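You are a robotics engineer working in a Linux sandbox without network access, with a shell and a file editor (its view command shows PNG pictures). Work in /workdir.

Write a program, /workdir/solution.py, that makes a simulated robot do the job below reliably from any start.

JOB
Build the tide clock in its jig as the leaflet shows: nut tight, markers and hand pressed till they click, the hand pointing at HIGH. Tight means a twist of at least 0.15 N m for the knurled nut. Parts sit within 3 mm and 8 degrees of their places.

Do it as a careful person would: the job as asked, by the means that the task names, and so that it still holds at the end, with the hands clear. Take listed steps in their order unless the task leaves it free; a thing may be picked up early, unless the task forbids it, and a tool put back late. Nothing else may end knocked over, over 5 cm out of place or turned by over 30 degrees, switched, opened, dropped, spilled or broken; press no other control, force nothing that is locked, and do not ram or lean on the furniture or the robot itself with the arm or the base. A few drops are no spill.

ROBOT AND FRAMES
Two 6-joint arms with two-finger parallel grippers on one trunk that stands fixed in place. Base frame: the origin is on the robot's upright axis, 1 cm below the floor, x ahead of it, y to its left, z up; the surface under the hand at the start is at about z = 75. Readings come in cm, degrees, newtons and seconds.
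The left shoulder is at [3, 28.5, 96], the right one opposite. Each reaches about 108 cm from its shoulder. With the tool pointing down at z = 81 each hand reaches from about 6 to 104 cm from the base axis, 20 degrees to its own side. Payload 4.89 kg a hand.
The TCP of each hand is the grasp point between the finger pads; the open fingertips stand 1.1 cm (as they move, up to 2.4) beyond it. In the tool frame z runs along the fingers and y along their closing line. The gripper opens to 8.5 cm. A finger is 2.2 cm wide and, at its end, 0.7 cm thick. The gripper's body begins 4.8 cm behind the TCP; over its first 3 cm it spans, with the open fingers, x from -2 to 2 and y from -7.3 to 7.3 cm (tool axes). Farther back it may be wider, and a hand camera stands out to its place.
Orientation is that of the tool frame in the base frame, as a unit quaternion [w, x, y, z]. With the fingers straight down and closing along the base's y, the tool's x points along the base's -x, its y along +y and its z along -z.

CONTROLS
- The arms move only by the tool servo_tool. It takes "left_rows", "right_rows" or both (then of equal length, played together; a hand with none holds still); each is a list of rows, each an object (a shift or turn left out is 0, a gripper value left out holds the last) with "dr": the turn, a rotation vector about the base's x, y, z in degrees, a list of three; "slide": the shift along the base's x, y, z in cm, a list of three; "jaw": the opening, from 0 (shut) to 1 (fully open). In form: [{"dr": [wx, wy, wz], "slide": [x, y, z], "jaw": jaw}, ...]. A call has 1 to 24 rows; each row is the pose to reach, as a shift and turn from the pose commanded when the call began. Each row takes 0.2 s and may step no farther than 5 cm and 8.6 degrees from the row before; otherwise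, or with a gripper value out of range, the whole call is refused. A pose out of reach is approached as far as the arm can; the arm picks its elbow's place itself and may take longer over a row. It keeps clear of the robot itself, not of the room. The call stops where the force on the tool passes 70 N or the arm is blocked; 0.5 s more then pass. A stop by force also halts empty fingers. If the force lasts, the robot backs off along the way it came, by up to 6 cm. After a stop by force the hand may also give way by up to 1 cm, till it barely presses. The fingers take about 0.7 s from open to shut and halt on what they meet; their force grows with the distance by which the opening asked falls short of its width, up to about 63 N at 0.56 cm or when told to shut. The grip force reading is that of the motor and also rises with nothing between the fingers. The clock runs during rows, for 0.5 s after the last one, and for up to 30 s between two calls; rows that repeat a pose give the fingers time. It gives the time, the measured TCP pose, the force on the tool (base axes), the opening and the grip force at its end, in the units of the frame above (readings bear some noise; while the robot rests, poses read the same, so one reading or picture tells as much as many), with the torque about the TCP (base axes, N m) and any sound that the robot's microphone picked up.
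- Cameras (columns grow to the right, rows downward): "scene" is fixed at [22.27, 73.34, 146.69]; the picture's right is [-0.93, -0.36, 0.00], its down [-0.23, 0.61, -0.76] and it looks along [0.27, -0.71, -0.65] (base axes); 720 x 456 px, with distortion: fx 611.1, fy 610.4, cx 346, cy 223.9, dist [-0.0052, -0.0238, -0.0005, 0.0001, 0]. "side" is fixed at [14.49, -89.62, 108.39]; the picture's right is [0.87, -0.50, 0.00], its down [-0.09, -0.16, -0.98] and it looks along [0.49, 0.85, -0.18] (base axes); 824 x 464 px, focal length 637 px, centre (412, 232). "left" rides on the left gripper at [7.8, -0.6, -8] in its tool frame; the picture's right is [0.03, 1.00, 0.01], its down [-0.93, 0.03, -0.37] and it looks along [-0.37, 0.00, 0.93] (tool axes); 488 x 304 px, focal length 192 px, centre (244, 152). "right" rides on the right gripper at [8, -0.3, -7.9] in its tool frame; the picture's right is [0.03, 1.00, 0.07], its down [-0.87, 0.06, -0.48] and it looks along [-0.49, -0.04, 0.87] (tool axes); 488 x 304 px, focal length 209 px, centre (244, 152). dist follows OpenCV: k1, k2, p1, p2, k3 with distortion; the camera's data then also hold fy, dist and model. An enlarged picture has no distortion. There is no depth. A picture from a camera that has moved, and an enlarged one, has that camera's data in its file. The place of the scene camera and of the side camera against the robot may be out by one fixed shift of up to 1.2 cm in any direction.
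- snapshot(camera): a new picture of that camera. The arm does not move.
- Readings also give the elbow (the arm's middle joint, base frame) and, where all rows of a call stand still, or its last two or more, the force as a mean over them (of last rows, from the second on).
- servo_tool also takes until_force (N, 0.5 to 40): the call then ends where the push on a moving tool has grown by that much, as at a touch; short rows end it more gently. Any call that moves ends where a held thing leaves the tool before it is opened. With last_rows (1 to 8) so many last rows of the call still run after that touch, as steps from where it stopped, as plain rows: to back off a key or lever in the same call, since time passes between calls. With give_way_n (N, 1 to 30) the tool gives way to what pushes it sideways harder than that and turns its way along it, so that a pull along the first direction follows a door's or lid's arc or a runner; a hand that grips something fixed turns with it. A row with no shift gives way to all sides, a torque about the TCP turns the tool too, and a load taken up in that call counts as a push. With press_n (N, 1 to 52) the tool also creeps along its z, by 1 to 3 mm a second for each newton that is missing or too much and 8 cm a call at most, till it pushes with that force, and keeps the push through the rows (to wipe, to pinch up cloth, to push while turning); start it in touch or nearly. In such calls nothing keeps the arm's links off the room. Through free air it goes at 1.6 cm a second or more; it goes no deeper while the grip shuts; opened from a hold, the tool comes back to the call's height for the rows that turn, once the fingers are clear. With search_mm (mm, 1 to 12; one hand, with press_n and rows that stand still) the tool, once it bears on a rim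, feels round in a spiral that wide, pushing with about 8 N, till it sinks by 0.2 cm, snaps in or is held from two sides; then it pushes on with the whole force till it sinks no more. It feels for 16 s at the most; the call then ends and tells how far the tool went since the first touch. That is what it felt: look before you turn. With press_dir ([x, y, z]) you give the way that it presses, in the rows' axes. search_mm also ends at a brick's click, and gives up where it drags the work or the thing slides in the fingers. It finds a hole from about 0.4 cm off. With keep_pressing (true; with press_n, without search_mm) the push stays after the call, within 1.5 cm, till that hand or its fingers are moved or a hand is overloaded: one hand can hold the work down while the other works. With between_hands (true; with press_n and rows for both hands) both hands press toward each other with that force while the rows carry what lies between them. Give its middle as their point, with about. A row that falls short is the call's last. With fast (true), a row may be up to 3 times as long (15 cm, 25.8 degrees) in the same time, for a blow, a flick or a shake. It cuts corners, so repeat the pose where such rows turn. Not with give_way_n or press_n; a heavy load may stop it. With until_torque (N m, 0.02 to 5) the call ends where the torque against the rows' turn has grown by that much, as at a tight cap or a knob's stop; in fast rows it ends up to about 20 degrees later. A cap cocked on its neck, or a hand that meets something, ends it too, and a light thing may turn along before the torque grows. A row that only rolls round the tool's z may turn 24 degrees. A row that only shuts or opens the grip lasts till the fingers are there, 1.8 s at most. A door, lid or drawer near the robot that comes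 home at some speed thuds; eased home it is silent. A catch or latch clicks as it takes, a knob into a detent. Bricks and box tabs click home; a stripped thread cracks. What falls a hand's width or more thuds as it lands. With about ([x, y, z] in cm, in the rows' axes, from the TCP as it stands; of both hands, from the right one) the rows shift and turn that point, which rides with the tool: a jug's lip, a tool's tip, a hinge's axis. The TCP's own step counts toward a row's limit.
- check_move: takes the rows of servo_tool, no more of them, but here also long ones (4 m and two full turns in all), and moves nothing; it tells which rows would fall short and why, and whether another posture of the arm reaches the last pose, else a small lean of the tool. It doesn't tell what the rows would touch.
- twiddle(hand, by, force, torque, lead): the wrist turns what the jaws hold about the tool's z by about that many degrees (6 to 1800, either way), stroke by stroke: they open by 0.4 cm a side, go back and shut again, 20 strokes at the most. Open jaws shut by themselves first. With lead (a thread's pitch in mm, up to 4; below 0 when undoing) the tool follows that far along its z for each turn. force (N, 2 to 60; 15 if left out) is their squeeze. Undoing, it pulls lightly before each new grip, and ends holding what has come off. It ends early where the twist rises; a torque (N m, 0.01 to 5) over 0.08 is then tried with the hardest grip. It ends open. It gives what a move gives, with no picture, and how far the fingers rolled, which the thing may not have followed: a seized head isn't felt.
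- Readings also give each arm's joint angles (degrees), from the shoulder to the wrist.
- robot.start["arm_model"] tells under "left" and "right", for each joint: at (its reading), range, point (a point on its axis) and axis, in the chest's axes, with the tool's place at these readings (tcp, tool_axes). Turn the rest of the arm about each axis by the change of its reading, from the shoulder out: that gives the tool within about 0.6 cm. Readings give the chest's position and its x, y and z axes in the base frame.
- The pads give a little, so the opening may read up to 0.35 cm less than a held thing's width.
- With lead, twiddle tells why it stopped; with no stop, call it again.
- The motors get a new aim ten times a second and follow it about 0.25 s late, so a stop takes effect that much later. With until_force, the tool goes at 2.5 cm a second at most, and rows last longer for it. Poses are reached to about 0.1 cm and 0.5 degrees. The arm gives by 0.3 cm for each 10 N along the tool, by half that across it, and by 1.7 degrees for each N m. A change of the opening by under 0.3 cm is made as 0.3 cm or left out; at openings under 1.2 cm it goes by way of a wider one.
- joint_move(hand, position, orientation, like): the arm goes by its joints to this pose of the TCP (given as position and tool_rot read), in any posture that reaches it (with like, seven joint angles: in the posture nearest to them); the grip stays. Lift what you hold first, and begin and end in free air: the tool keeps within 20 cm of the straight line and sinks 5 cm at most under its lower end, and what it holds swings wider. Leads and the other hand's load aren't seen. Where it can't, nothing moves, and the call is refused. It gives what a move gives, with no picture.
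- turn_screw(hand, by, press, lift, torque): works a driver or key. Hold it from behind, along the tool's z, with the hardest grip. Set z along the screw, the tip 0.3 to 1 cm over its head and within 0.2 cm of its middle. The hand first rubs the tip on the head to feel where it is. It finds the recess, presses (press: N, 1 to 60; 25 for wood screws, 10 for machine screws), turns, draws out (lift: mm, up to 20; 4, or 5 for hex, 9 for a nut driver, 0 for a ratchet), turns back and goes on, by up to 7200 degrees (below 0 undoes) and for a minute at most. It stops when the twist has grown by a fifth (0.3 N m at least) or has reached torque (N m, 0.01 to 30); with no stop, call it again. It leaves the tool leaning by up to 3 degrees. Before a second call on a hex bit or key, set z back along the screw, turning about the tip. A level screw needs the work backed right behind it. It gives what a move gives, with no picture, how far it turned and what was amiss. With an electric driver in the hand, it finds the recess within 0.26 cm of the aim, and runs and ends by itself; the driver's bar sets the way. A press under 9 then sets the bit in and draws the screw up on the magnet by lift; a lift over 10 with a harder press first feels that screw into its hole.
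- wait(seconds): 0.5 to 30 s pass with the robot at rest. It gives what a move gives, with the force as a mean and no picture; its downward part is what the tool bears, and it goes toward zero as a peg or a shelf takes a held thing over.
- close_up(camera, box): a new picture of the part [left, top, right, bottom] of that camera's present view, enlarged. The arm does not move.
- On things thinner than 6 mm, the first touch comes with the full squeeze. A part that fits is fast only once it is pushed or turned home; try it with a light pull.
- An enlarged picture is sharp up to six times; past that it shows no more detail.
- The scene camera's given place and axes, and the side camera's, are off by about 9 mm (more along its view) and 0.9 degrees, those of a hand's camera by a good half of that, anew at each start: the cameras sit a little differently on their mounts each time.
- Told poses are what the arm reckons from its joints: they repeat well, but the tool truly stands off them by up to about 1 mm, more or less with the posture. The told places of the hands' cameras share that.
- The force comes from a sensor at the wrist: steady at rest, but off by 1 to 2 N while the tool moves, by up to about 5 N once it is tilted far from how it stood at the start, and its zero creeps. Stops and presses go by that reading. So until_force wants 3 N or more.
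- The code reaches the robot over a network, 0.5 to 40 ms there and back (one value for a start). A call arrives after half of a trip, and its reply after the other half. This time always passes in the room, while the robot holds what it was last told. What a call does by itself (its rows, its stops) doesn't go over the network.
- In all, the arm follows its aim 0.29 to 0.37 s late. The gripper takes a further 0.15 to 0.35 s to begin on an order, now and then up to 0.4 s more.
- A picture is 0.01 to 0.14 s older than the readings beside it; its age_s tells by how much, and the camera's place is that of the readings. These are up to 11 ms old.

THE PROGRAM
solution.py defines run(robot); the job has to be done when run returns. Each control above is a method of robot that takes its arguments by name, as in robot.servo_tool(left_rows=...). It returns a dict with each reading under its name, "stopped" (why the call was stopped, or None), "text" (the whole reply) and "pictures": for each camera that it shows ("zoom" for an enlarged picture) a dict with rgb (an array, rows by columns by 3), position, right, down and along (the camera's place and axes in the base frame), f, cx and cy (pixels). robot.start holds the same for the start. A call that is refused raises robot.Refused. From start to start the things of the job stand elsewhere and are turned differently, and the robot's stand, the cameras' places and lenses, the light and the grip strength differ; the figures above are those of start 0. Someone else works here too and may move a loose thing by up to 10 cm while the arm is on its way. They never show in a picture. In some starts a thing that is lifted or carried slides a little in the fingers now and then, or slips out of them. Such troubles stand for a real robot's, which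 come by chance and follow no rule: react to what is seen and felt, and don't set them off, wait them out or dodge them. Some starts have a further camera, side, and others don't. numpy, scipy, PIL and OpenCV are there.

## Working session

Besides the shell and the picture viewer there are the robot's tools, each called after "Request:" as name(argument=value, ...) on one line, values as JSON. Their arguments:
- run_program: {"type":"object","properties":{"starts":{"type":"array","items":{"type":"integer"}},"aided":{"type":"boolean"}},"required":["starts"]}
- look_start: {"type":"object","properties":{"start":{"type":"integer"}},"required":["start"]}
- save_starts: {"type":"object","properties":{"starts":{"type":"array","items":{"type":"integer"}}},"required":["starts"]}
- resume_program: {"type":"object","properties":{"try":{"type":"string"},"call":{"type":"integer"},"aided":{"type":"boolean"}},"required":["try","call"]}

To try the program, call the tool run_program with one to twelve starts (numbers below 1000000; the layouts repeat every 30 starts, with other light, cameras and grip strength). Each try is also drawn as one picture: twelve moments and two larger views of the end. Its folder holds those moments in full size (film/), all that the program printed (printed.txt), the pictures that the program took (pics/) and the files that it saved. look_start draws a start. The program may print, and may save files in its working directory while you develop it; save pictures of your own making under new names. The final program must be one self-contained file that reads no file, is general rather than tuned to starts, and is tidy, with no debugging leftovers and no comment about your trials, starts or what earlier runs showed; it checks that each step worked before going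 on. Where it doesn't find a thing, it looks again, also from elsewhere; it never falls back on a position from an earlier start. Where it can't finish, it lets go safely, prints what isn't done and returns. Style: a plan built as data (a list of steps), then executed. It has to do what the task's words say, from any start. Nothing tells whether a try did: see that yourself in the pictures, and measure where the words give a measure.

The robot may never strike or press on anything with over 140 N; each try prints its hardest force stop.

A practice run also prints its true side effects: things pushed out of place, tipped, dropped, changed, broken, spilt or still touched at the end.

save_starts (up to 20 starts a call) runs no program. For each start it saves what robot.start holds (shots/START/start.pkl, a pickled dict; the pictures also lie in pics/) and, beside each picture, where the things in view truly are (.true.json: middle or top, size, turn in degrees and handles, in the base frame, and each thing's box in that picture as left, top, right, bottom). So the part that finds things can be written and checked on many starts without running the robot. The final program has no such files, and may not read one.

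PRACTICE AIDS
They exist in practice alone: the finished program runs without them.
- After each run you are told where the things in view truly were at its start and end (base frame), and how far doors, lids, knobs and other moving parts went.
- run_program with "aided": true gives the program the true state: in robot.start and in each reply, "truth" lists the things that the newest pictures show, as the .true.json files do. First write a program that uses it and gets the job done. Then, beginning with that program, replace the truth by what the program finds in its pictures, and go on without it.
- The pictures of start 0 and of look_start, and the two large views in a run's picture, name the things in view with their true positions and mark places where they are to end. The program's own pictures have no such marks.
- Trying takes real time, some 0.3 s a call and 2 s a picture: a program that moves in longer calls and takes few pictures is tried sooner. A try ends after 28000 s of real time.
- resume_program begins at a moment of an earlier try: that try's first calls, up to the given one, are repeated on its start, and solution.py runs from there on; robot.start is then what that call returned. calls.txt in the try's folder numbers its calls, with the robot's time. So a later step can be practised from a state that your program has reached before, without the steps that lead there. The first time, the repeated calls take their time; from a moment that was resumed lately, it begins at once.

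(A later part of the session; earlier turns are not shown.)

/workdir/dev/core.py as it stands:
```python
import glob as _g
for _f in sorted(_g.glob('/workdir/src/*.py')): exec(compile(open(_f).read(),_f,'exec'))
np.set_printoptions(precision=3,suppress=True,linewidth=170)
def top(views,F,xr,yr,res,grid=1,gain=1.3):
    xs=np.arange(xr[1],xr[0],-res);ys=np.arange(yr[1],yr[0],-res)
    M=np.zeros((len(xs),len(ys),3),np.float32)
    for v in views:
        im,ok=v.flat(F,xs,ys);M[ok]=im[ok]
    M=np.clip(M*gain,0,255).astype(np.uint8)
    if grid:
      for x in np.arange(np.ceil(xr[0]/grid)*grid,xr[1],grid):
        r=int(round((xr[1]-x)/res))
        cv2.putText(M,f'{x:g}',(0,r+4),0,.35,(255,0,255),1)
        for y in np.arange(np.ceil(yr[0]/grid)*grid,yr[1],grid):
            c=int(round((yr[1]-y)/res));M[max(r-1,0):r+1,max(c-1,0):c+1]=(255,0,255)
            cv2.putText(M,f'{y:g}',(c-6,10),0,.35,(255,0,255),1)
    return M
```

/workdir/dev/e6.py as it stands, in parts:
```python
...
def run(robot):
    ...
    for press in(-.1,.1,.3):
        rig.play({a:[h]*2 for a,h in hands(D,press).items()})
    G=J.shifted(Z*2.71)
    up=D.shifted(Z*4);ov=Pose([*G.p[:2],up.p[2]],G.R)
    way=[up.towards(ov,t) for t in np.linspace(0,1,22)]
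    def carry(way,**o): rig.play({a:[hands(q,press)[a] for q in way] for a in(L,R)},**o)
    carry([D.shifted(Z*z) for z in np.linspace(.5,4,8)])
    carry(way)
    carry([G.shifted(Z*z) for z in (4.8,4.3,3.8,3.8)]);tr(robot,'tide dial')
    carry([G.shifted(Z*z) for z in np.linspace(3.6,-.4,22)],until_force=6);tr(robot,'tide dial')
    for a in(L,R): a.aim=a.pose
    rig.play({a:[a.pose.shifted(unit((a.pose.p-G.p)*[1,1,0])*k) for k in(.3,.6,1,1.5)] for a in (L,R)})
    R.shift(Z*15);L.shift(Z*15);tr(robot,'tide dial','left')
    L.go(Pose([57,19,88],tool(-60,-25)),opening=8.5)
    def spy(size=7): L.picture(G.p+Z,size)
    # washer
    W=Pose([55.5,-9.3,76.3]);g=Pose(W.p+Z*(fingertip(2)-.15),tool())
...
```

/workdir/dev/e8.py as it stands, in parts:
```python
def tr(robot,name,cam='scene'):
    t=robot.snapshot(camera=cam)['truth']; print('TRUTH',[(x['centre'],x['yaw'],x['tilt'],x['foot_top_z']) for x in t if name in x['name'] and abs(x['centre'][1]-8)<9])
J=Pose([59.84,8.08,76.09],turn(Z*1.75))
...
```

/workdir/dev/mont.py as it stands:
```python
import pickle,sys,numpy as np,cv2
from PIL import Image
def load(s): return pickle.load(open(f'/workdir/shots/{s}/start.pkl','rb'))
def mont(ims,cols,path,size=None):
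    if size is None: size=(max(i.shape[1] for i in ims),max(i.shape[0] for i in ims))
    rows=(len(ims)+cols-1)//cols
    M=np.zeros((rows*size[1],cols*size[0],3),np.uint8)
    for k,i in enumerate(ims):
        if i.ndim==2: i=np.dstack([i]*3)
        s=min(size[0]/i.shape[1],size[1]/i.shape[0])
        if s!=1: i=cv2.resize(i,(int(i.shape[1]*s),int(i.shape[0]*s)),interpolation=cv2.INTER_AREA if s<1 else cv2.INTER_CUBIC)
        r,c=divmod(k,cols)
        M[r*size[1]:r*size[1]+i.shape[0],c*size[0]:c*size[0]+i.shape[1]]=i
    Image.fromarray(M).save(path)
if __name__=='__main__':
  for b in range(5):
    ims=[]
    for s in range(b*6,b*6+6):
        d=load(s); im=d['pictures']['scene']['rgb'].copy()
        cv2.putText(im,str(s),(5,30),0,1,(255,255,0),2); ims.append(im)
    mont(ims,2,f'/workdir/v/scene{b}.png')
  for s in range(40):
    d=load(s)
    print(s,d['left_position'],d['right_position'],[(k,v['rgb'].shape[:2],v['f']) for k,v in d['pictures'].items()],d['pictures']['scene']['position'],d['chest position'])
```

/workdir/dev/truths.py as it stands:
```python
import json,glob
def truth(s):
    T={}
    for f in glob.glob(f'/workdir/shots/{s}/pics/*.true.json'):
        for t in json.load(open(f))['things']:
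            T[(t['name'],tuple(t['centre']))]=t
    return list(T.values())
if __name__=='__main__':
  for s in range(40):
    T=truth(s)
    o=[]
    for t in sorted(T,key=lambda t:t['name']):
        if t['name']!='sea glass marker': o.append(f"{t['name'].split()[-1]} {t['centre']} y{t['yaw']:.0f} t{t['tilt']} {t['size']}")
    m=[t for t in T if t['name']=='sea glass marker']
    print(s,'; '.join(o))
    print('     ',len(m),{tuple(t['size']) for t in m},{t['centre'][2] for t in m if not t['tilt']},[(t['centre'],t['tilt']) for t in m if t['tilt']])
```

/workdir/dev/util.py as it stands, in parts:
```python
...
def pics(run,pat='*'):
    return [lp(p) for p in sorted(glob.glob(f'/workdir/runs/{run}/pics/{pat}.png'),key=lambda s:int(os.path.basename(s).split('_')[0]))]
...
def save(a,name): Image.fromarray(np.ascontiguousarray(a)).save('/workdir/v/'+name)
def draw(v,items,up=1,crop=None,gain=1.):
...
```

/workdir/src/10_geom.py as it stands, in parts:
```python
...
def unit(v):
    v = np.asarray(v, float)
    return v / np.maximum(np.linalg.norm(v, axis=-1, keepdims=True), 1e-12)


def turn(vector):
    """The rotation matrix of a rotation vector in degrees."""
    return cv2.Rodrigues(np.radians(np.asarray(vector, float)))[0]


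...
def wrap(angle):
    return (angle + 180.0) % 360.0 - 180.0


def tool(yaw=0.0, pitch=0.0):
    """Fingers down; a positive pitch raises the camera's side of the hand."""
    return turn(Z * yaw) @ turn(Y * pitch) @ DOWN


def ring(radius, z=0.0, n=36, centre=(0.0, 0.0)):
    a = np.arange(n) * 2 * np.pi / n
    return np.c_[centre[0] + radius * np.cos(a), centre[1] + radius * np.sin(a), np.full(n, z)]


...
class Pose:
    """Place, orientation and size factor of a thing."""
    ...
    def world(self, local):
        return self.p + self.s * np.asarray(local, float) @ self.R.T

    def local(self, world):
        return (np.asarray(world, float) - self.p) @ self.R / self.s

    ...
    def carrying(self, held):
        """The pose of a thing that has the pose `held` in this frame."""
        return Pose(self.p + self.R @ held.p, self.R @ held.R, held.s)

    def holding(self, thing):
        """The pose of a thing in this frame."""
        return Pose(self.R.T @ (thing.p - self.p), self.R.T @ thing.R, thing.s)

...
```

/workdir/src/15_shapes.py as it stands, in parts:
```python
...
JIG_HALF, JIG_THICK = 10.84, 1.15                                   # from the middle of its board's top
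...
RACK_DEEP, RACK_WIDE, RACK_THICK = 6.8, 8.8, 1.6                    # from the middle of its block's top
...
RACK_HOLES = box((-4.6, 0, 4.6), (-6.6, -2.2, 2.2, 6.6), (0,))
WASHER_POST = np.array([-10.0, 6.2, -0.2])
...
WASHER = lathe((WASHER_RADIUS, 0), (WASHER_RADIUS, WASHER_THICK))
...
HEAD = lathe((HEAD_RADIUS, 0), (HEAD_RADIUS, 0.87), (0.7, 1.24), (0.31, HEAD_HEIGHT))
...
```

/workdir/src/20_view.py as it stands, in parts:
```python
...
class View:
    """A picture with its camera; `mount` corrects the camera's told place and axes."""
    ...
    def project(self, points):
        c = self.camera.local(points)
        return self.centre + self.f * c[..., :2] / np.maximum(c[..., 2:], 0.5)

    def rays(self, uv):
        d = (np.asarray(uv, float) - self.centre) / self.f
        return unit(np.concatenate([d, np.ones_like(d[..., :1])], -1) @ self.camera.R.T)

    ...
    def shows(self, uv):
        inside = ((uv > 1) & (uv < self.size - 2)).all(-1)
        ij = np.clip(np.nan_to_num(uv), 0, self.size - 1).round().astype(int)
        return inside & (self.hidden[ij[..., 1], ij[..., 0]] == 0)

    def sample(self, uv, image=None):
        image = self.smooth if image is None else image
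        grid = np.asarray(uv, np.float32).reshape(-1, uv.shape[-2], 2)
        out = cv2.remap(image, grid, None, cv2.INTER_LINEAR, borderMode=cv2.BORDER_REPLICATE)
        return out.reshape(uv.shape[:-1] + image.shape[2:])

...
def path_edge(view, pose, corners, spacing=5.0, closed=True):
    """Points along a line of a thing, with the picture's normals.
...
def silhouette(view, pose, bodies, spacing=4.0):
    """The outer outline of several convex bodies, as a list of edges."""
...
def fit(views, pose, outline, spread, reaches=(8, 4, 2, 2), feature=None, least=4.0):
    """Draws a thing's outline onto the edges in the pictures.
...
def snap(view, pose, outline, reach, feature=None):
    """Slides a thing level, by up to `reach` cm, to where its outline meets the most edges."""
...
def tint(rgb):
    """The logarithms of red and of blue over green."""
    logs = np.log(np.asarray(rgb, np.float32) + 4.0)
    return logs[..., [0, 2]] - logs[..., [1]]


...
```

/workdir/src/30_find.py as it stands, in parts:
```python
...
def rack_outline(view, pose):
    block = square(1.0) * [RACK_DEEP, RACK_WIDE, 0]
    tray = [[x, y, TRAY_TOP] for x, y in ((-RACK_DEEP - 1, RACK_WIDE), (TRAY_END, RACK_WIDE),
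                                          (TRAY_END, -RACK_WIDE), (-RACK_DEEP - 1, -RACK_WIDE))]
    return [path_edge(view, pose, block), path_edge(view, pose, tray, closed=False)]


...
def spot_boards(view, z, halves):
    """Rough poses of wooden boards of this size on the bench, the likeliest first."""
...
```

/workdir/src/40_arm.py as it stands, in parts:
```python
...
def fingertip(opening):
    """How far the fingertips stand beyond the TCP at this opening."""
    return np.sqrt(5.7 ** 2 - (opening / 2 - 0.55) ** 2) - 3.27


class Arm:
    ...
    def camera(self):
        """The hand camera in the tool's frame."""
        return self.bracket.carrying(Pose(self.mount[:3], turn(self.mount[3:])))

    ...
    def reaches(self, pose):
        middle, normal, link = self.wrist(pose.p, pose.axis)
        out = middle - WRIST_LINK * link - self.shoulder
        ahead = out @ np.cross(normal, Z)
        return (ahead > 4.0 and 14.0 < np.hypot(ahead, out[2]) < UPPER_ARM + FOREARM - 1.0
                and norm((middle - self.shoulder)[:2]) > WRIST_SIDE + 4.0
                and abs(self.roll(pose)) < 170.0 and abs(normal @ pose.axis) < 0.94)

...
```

View /workdir/v/m.png

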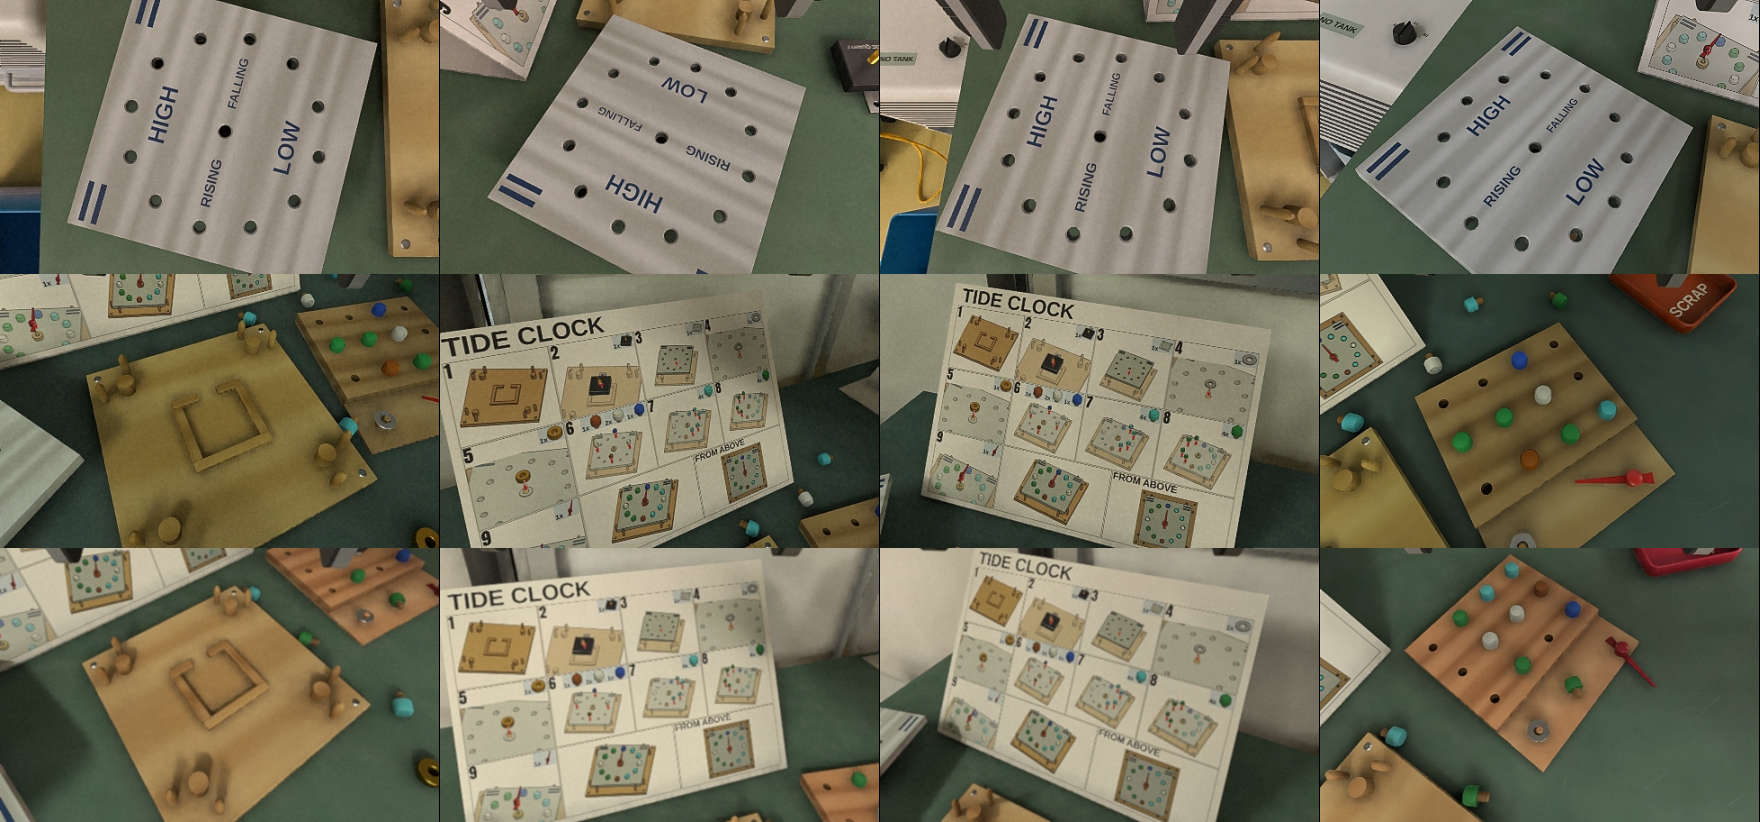

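```bash
cd /workdir && cat >> dev/core.py <<'E'
Pose.__repr__=lambda s:f"<{s.p.round(2)} yaw{s.yaw:.1f} tilt{s.tilt:.1f} s{s.s:.4f}>"
def note(*a): print(*[f'{x:.3f}' if isinstance(x,(float,np.floating)) else x for x in a])
E
cat > dev/g7.py <<'E'
from util import *
from core import *
import pickle
ims=[]
for s in (0,2,27):
    st=pickle.load(open(f'/workdir/runs/012_start{s}/state.pkl','rb'));P=pics(f'012_start{s}','*zoom')
    J=Pose(**st['J']);D=Pose(**st['D']);J=Pose([*J.p[:2],D.p[2]-4.35*D.s],J.R,D.s)
    JV=[View(p,st['L']) for p in P[-11:-9]]
    J,_=snap(JV[0],J,jig_outline,2.5);J,sh=fit(JV,J,jig_outline,(2,2,1,0,0,5,0.0),(12,6,3,2,2));print(s,J,sh,(D.p[2]-J.p[2])/D.s,fit(JV,J,jig_outline,(2,2,1,0,0,5,0.1),(2,2)))
    V=[View(p,st['L']) for p in P[-9:-7]]
    sf=cv2.SIFT_create();k=[sf.detectAndCompute(cv2.resize(v.rgb.astype(np.uint8),None,fx=2,fy=2,interpolation=cv2.INTER_CUBIC),None) for v in V]
    m=[a for a,b in cv2.BFMatcher().knnMatch(k[0][1],k[1][1],k=2) if a.distance<.75*b.distance]
    a=np.array([k[0][0][x.queryIdx].pt for x in m])/2-.25;b=np.array([k[1][0][x.trainIdx].pt for x in m])/2-.25
    ok=cv2.findHomography(a,b,cv2.RANSAC,1.5)[1][:,0]>0
    pts=[]
    for ra,rb in zip(V[0].rays(a[ok]),V[1].rays(b[ok])):
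        t=np.linalg.lstsq(np.c_[ra,-rb],V[1].camera.p-V[0].camera.p,rcond=None)[0];pts.append(V[0].camera.p+ra*t[0])
    pts=np.array(pts);n=np.linalg.svd(pts-pts.mean(0))[2][2];n*=np.sign(n[2])
    y=unit(np.cross(n,Z));x=np.cross(y,n);tz=J.p[2]-JIG_THICK*J.s
    o=pts.mean(0);o=o-x*(o[2]-tz)/x[2];o=o+y*((J.p-o)@y)
    F=Pose(o,np.array([x,y,n]).T);print(' leaflet',ok.sum(),F,J.holding(F))
    ims.append(top(V,F,(-2,34),(-28,24),.06,2,1.3))
mont(ims,2,'/workdir/v/m.png')
E
cd dev && python g7.py
```

```text
0 <[59.85  8.02 76.  ] yaw1.8 tilt0.0 s0.9690> 0.9594594594594594 4.426016477198907 (<[59.81  8.02 76.08] yaw1.8 tilt0.0 s0.9642>, np.float64(0.9626485568760611))
 leaflet 303 <[73.17  8.76 74.89] yaw3.2 tilt60.0 s1.0000> <[13.34  0.33 -1.11] yaw1.4 tilt60.0 s1.0000>
2 <[48.6  13.04 74.67] yaw5.1 tilt0.0 s1.0614> 0.9639344262295082 4.180622220234581 (<[48.56 13.03 74.75] yaw5.1 tilt0.0 s1.0578>, np.float64(0.9703947368421053))
 leaflet 301 <[64.78 14.51 73.45] yaw5.2 tilt59.9 s1.0000> <[16.25  0.03 -1.22] yaw0.1 tilt59.9 s1.0000>
27 <[80.11  6.84 74.88] yaw-2.3 tilt0.0 s1.0183> 0.9713804713804713 4.347521520552907 (<[80.11  6.84 74.87] yaw-2.3 tilt0.0 s1.0184>, np.float64(0.9730639730639731))
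 leaflet 304 <[95.66  6.23 73.71] yaw-2.2 tilt60.2 s1.0000> <[15.57  0.01 -1.17] yaw0.1 tilt60.2 s1.0000>
```

View /workdir/v/m.png

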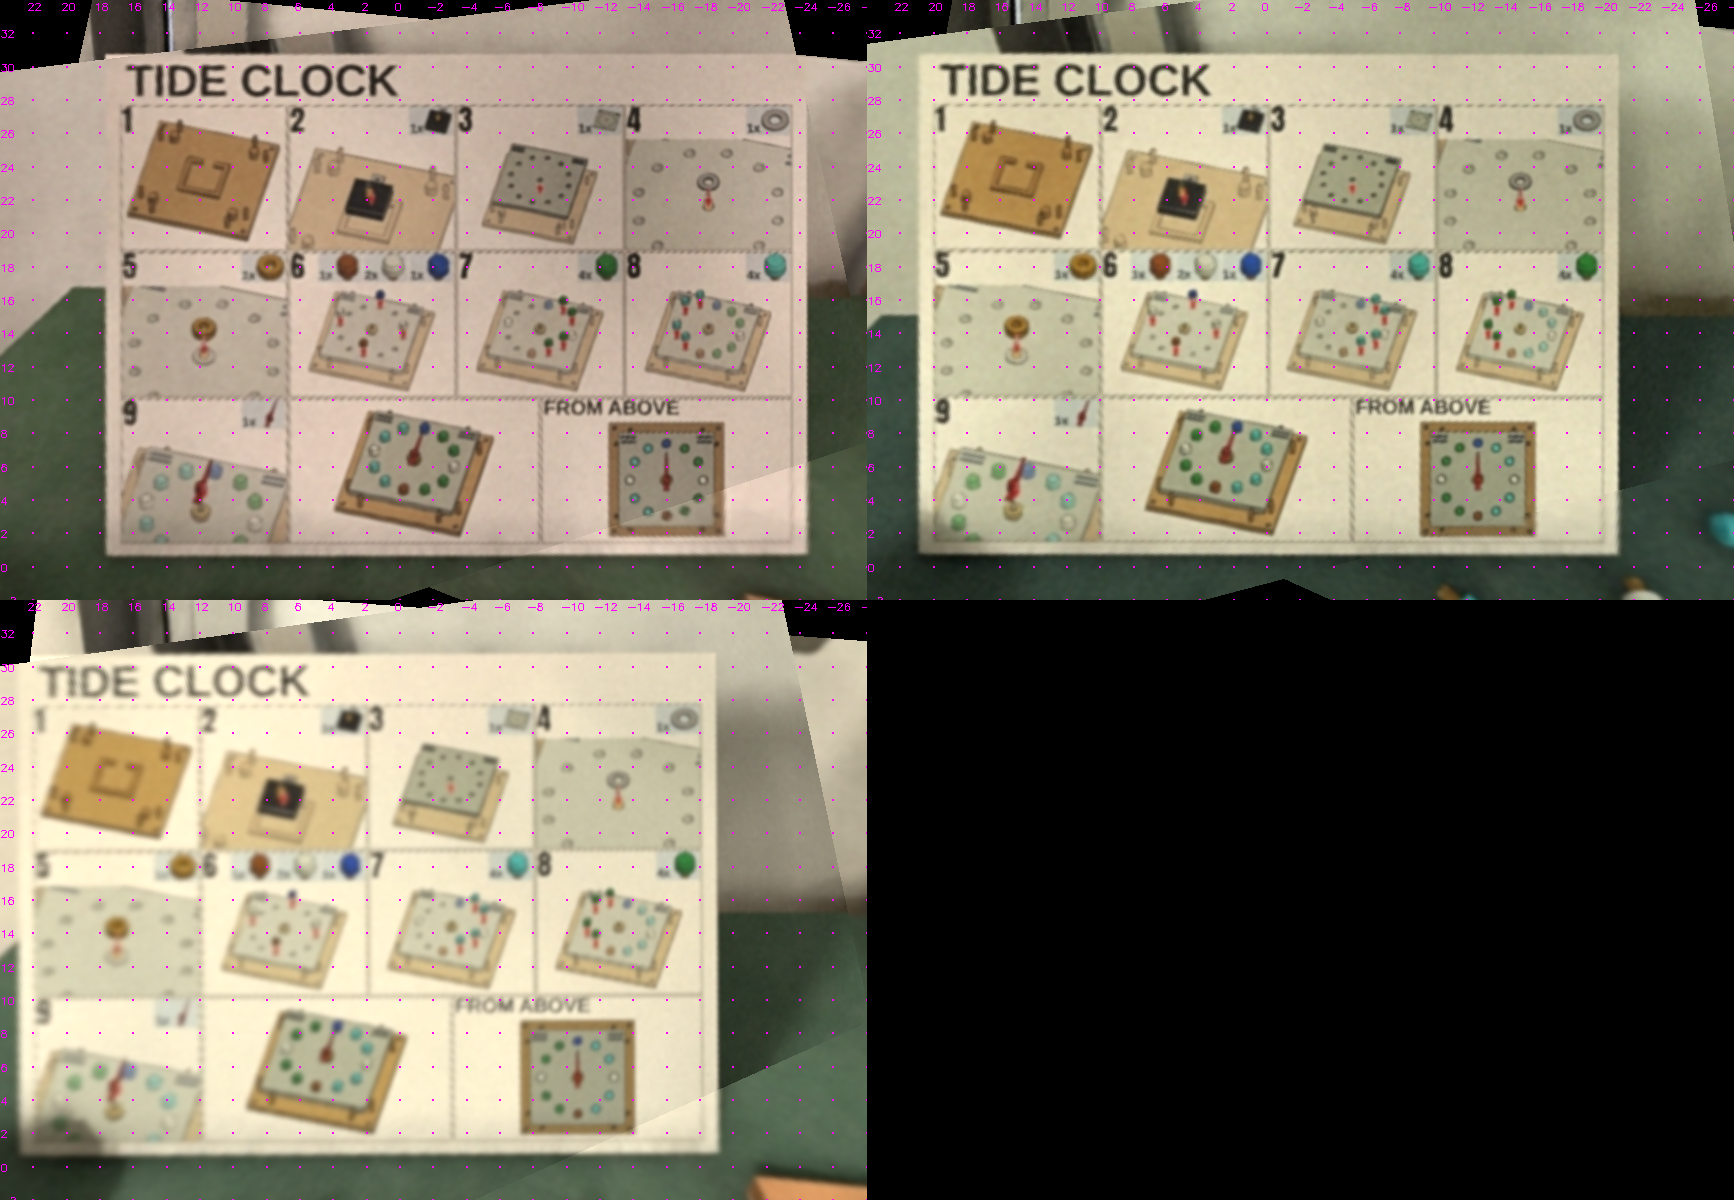

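```bash
cd /workdir && cat > dev/g8.py <<'E'
from util import *
from core import *
import pickle
ims=[]
def hol(view,pose): return [path_edge(view, pose, ring(.47, 0, 24, h), 3.0) for h in RACK_HOLES]
for s in (0,2,27):
    st=pickle.load(open(f'/workdir/runs/012_start{s}/state.pkl','rb'));P=pics(f'012_start{s}','*zoom')
    J=Pose(**st['J']);D=Pose(**st['D2']);tz=D.p[2]-5.5*D.s
    W=View(pics(f'012_start{s}','*left')[2],st['L'])
    B=spot_boards(W,tz+1,np.array([9.65,8.8])*D.s);print(s,B)
    B=[b for b in B if norm(b.p-J.p)>15][0]
    Rk=Pose([*B.p[:2],tz+RACK_THICK*D.s],turn(Z*((B.yaw-J.yaw+45)%90-45+J.yaw)),D.s);Rk=Pose(Rk.world([2.85,0,0]),Rk.R,Rk.s)
    V=[View(p,st['R']) for p in P[-2:]]
    Rk,_=snap(V[0],Rk,rack_outline,2.5);Rk,sh=fit(V,Rk,rack_outline,(2,2,1,0,0,5,0.0),(12,6,3,2,2));print(Rk,sh,(D.p[2]-Rk.p[2])/D.s)
    for v in V: ims.append(draw(v,[(Rk,rack_outline(v,Rk)+hol(v,Rk)+silhouette(v,Rk,[WASHER+WASHER_POST])+sum([silhouette(v,Rk,[HEAD+h]) for h in RACK_HOLES[::2]],[]))],2,(Rk.world([-2.5,0,0]),25),1.3))
mont(ims,3,'/workdir/v/m.png',(540,540))
E
cd dev && python g8.py
```

```text
0 [<[61.2  10.5  76.17] yaw3.0 tilt0.0 s1.0000>, <[ 61.5  -16.2   76.17] yaw171.0 tilt0.0 s1.0000>, <[51.3  54.6  76.17] yaw93.0 tilt0.0 s1.0000>]
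<[ 64.   -16.91  76.7 ] yaw-10.1 tilt0.0 s0.9678> 0.9894179894179894 3.9219578811182845
2 [<[ 50.4  -11.1   74.43] yaw174.0 tilt0.0 s1.0000>, <[50.1  15.6  74.43] yaw6.0 tilt0.0 s1.0000>, <[50.7  -1.8  74.43] yaw0.0 tilt0.0 s1.0000>]
<[ 53.14 -11.21  75.4 ] yaw-4.0 tilt0.0 s1.0617> 1.0 3.6489355021021934
27 [<[ 80.7  -20.4   74.79] yaw81.0 tilt0.0 s1.0000>, <[77.7   8.4  74.79] yaw87.0 tilt0.0 s1.0000>, <[ 43.8  -21.6   74.79] yaw0.0 tilt0.0 s1.0000>]
<[ 84.82 -21.05  75.52] yaw-8.3 tilt0.0 s1.0190> 0.9778393351800554 3.7997058609803216
```

View /workdir/v/m.png

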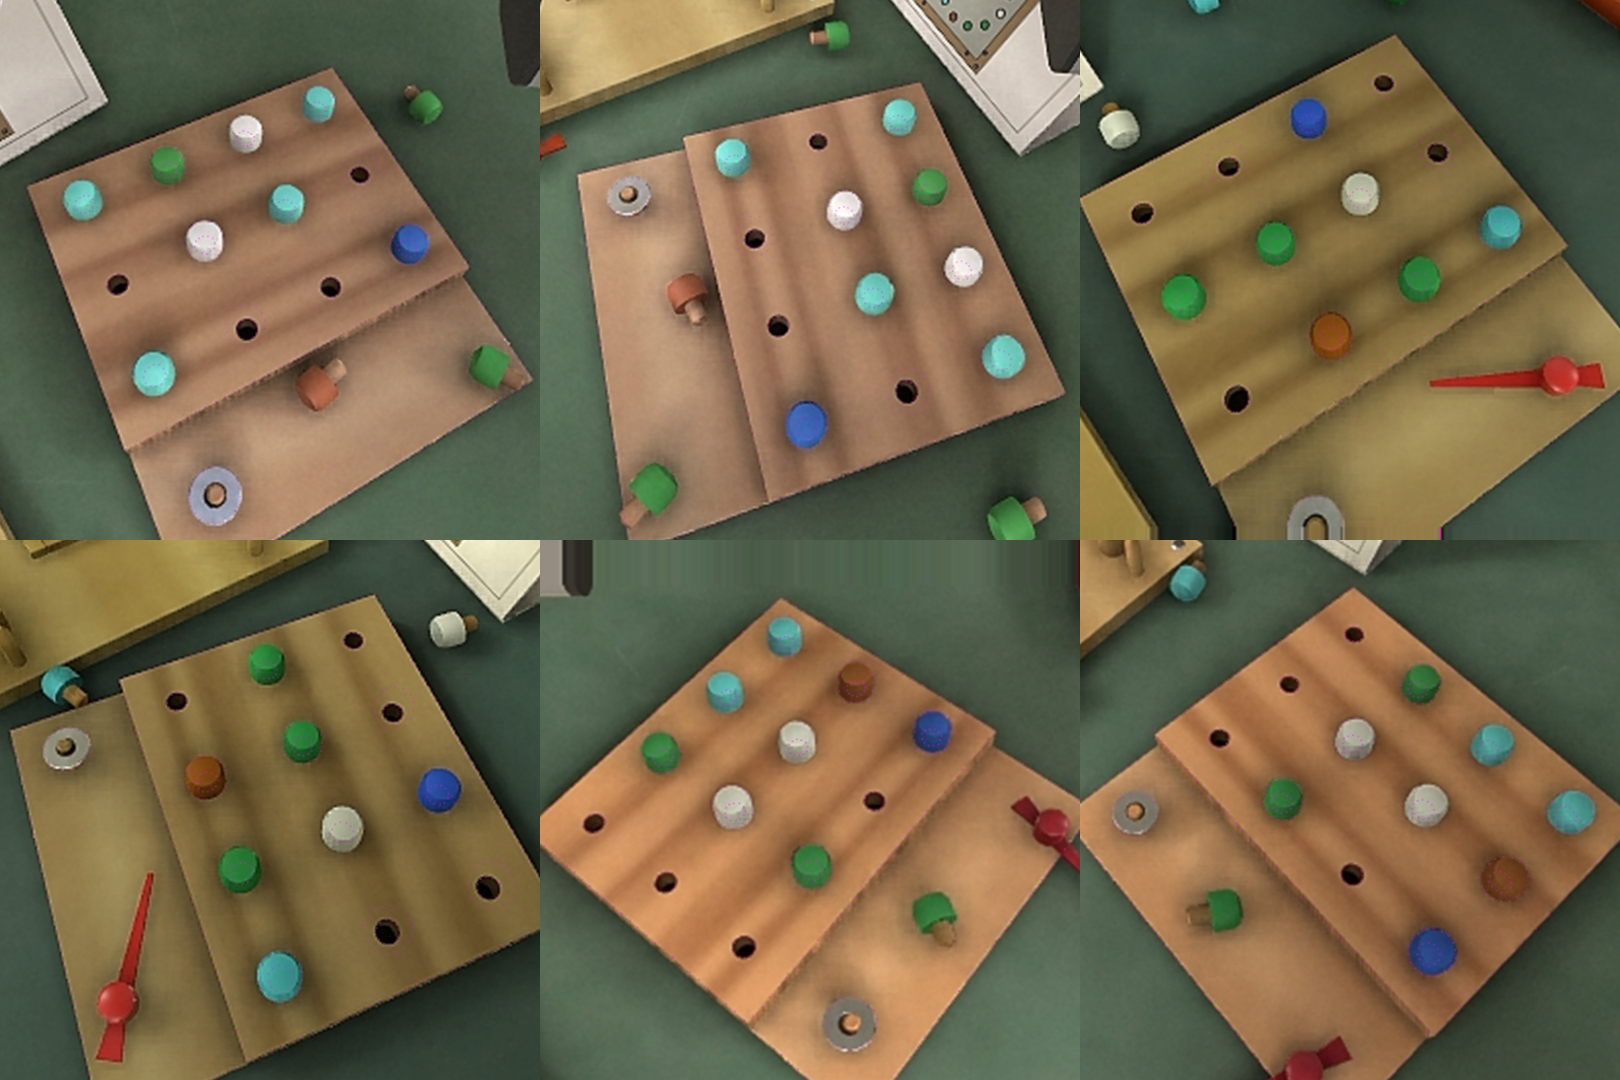

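```bash
cd /workdir && cat > dev/g9.py <<'E'
from util import *
from core import *
from truths import truth
im=np.full((800,1000,3),255,np.uint8)
P=lambda t:(int(450+t[0]*200),int(450-t[1]*200))
for g in np.arange(-2,2.6,.5):
    cv2.line(im,P((g,-2)),P((g,2.2)),(220,)*3);cv2.line(im,P((-2.2,g)),P((2.7,g)),(220,)*3)
    cv2.putText(im,f'{g:g}',(P((g,0))[0],790),0,.4,(0,0,0));cv2.putText(im,f'{g:g}',(0,P((0,g))[1]),0,.4,(0,0,0))
for s in range(40):
    d=load(s);T=truth(s)
    dl=[t for t in T if t['name']=='tide dial'][0];D=Pose([*dl['centre'][:2],dl['foot_top_z'][1]])
    for cam in ('left','right'):
        v=View(d['pictures'][cam]);seen=json.load(open(f'/workdir/shots/{s}/pics/000_{cam}.true.json'))['things']
        if not any(t['name']=='tide dial' for t in seen): continue
        uv=v.project(D.world(ring(5.5,0,50)));ok=v.shows(uv)
        if ok.sum()<10: continue
        c=v.sample(uv)[ok];c=c[c.sum(1)>=np.percentile(c.sum(1),70)];white=np.median(c,0)
        if white.mean()<90: continue
        for t in seen:
            if 'marker' in t['name'] and not t['tilt']: p=np.array(t['centre'])+Z*.7
            elif 'nut' in t['name']: p=np.array(t['centre'])+[0,.75,.4]
            else: continue
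            uv=v.project(p[None])
            if not v.shows(uv)[0]: continue
            c=v.sample(uv,v.rgb)[0];q=tint(c)-tint(white)
            col=tuple(int(x) for x in np.clip(c/white*190,0,255))
            if 'nut' in t['name']: cv2.drawMarker(im,P(q),col,0,9,2)
            else: cv2.circle(im,P(q),4,col,-1)
            if 'nut' in t['name']: p=p+[0,2.5,0]
            else: p=p+[0,2.1,-.8]
            c=v.sample(v.project(p[None]))[0];q=tint(c)-tint(white);cv2.circle(im,P(q),3,tuple(int(x) for x in np.clip(c/white*190,0,255)),1)
save(im,'m.png')
E
cd dev && python g9.py
```

```text
(no output)
```

View /workdir/v/m.png

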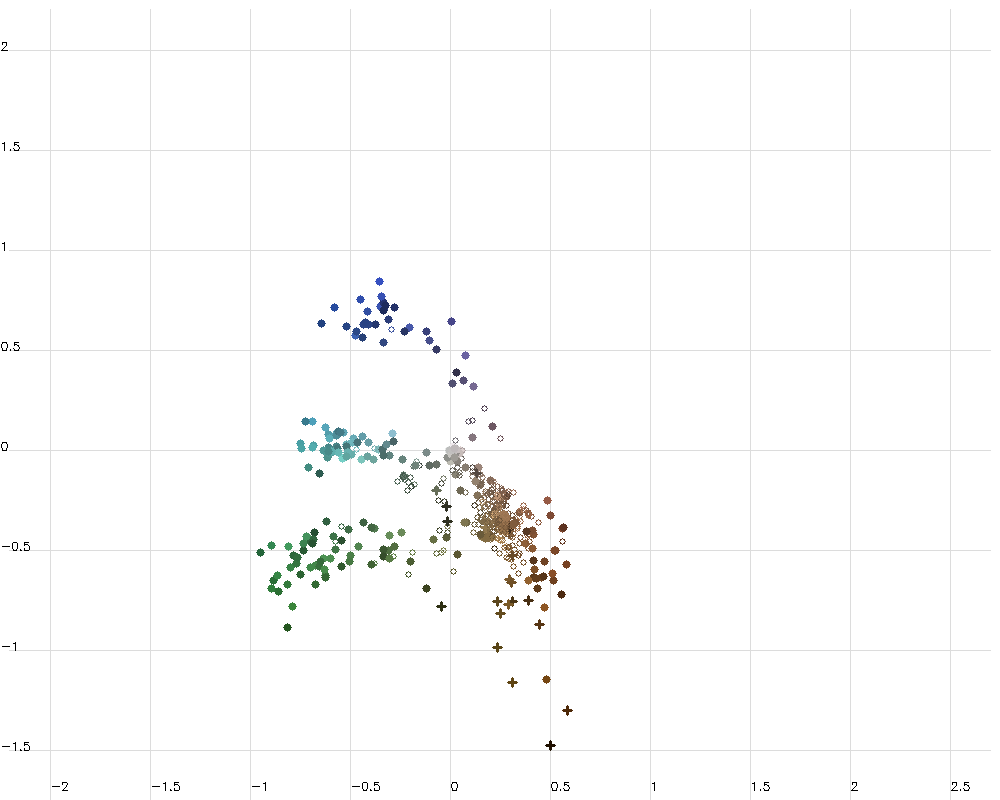

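```bash
cd /workdir && cat > dev/g10.py <<'E'
from util import *
from core import *
from truths import truth
class A(Arm):
    def __init__(s,side): s.side=side;s.sign=1. if side=='left' else -1.;s.shoulder=np.array([6,42*s.sign,96.])
L,R=A('left'),A('right')
def hold(side,inward,lean,half):
    Rm=turn(Z*side)@turn(Y*lean)@tool(0 if inward else 180)
    c=np.array([1.1 if inward else -1.1,0,fingertip(7)-.6])
    return Pose(turn(Z*side)@np.array([half,0,-1.16])-Rm@c,Rm)
for s in range(40):
    T=truth(s);g=lambda n:([t for t in T if n in t['name']]+[None])[0]
    d=g('tide dial');w=g('washer');m=g('movement');n=g('nut')
    D=Pose([*d['centre'][:2],d['foot_top_z'][1]],turn(Z*(d['yaw']+90)))
    v=View(load(s)['pictures']['scene']);B=spot_boards(v,D.p[2]-4.3,[JIG_HALF*d['size'][0]/18]*2)
    B=sorted(B,key=lambda b:abs(norm(b.p-D.p)-25))
    out=''
    if B:
      J=Pose(B[0].p+Z*2.8,turn(Z*((B[0].yaw+45)%90-45)));out=f'jig {J.p[:2].round()} {J.yaw:.0f} dial@{J.local(D.p)[:2].round()} mov@{J.local(m["centre"])[:2].round() if m else 0}'
      for side in (0,90,180):
        for dl in (wrap(J.yaw-D.yaw),wrap(J.yaw-D.yaw)-360*np.sign(wrap(J.yaw-D.yaw))):
          a0=J.yaw+side-dl
          if not -25<a0<205: continue
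          way=[Pose(D.p+(J.p-D.p)*t+Z*3,turn(Z*(D.yaw+dl*t))) for t in np.linspace(0,1,9)]
          res=[next((l for l in (12,5,22,32,42) for i in (0,1) if all(a.reaches(q.carrying(hold(side+k,i,l,9))) for q in way)),None) for a,k in ((L,0),(R,180))]
          out+=f' | {a0:.0f}>{J.yaw+side:.0f} {res}'
    if s<2 or s>29: print(s,d['centre'],d['yaw'],d['size'][0],m and m['yaw'],n and (n['centre'],n['tilt']),sum(t['tilt']>0 for t in T if 'marker' in t['name']))
    if s<30: print(s,out,'nut',n and n['tilt'])
E
cd dev && python g10.py
```

```text
0 [58.3, 31.4, 79.7] -14.0 17.4 13.0 ([41.9, -2.0, 75.4], 0) 4
0 jig [59.  7.] 3 dial@[ 0. 24.] mov@[-19.  13.] | 76>3 [12, 12] | 166>93 [12, None] nut 0
1 [64.6, 22.9, 79.9] 15.0 19.3 84.0 ([47.3, -21.2, 75.8], 0) 5
1 jig [60. -1.] -3 dial@[ 4. 24.] mov@[-17.  18.] | 105>-3 [12, 12] | 195>87 [12, None] nut 0
2 jig [48. 12.] 3 dial@[ 2. 27.] mov@[-19.  23.] | 40>3 [12, 12] | 130>93 [12, 12] nut 0
3 jig [63.  4.] 6 dial@[-3. 27.] mov@[-17.  16.] | -1>6 [12, 12] | 89>96 [12, 12] | 179>186 [12, None] nut 0
4 jig [59.  1.] 3 dial@[ 3. 14.] mov@[-12.  -5.] | 49>3 [12, 12] | 139>93 [12, 12] nut 0
5 jig [47. -9.] -3 dial@[ 1. 24.] mov@[-14.  23.] | 4>-3 [12, 12] | 94>87 [12, 12] | 184>177 [12, 12] nut 0
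6 jig [51. -5.] 0 dial@[ 1. 25.] mov@[-15.  26.] | 178>0 [12, 12] | -2>180 [12, 12] nut 0
7 jig [58. 13.] 3 dial@[ 2. 20.] mov@[-18.  13.] | 8>3 [12, 12] | 98>93 [12, 12] | 188>183 [12, None] nut 0
8 jig [54. -8.] -3 dial@[-1. 21.] mov@[-17.  13.] | -0>-3 [12, 12] | 90>87 [12, 12] | 180>177 [12, 12] nut 0
9 jig [57. -0.] -6 dial@[-1. 18.] mov@[-21.  15.] | 111>-6 [12, 12] | 201>84 [12, 5] nut 0
10 jig [61.  9.] -3 dial@[ 3. 20.] mov@[-15.  15.] | 8>87 [12, 12] | 98>177 [12, 12] nut 0
11 jig [54. 16.] 6 dial@[-5. 21.] mov@[-17.   2.] | 8>96 [12, 12] | 98>186 [12, 12] nut 0
12 jig [50.  4.] 6 dial@[-2. 33.] mov@[-18.   3.] | 82>6 [12, 12] | 172>96 [5, None] nut 0
13 jig [48. 10.] 6 dial@[-9. 24.] mov@[-17. -13.] | 16>6 [12, 12] | 106>96 [12, 12] | 196>186 [None, 5] nut 0
14 jig [56.  8.] -6 dial@[-2. 20.] mov@[-15.   5.] | 158>-6 [12, 12] | -22>174 [12, 12] nut 0
15 jig [47. -5.] -3 dial@[-1. 18.] mov@[-19.  13.] | 7>-3 [12, 12] | 97>87 [12, 12] | 187>177 [12, 12] nut 0
16 jig [60. 11.] 6 dial@[ 2. 17.] mov@[-17.  -1.] | 28>6 [12, 12] | 118>96 [12, 12] nut 0
17 jig [56.  9.] 3 dial@[-2. 20.] mov@[-19.  24.] | 44>183 [12, 12] nut 0
18 jig [62. 12.] 3 dial@[ 1. 25.] mov@[-16.  16.] | -8>93 [12, 12] | 82>183 [12, 12] nut 0
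19 jig [46.  1.] 0 dial@[ 6. 22.] mov@[-12.  22.] | 4>90 [12, 12] | 94>180 [12, 12] nut 0
20 jig [58. -2.] -3 dial@[ 0. 26.] mov@[-19.  27.] | -5>-3 [12, 12] | 85>87 [12, 12] | 175>177 [12, None] nut 0
21  nut 0
22 jig [52. -8.] -6 dial@[ 3. 27.] mov@[-13.  21.] | 81>-6 [12, 12] | 171>84 [12, 12] nut 0
23 jig [51. 19.] 6 dial@[-7. 27.] mov@[-16.  -6.] | 30>6 [12, 12] | 120>96 [12, 12] nut 0
24 jig [51. 10.] 6 dial@[ 1. 19.] mov@[-17.  15.] | 4>96 [12, 12] | 94>186 [12, 12] nut 0
25 jig [44. 11.] 0 dial@[ 2. 20.] mov@[-18.   6.] | 101>0 [12, 12] | 191>90 [12, None] nut 0
26 jig [68.  6.] -6 dial@[ 0. 18.] mov@[-17.  24.] | 27>84 [12, 12] | 117>174 [12, 12] nut 0
27 jig [79.  6.] -3 dial@[ 4. 30.] mov@[-10.  22.] | 10>87 [5, None] | 100>177 [12, None] nut 0
28 jig [46.  5.] 0 dial@[ 6. 24.] mov@[-10.  31.] | 180>0 [12, None] | 0>180 [None, 12] nut 0
29 jig [63.  7.] 3 dial@[ 1. 19.] mov@[-15.  16.] | 59>93 [12, 12] | 149>183 [12, None] nut 0
30 [58.3, 31.4, 79.7] -14.0 17.4 13.0 ([41.9, -2.0, 75.4], 0) 4
31 [64.6, 22.9, 79.9] 15.0 19.3 84.0 ([47.3, -21.2, 75.8], 0) 5
32 [48.5, 38.8, 78.5] -50.0 19.1 88.0 ([32.2, -0.6, 74.0], 0) 5
33 [57.8, 30.4, 78.0] -91.0 18.8 -132.0 ([44.2, -15.1, 73.6], 0) 5
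34 [60.8, 14.9, 79.1] -41.0 17.6 -8.0 ([47.6, -24.1, 74.6], 0) 4
35 [49.6, 14.8, 79.7] -86.0 18.7 -20.0 ([30.5, -21.5, 75.2], 0) 5
36 [51.5, 19.8, 79.8] 88.0 19.3 -67.0 ([32.5, -12.8, 75.4], 0) 4
37 [58.6, 32.5, 78.4] -82.0 19.2 143.0 ([48.0, -12.0, 74.4], 0) 4
38 [53.6, 13.6, 78.4] -90.0 18.7 124.0 ([46.6, -27.4, 74.2], 0) 5
39 [57.7, 18.2, 78.1] 21.0 18.2 -130.0 ([44.1, -23.7, 74.0], 0) 4
```

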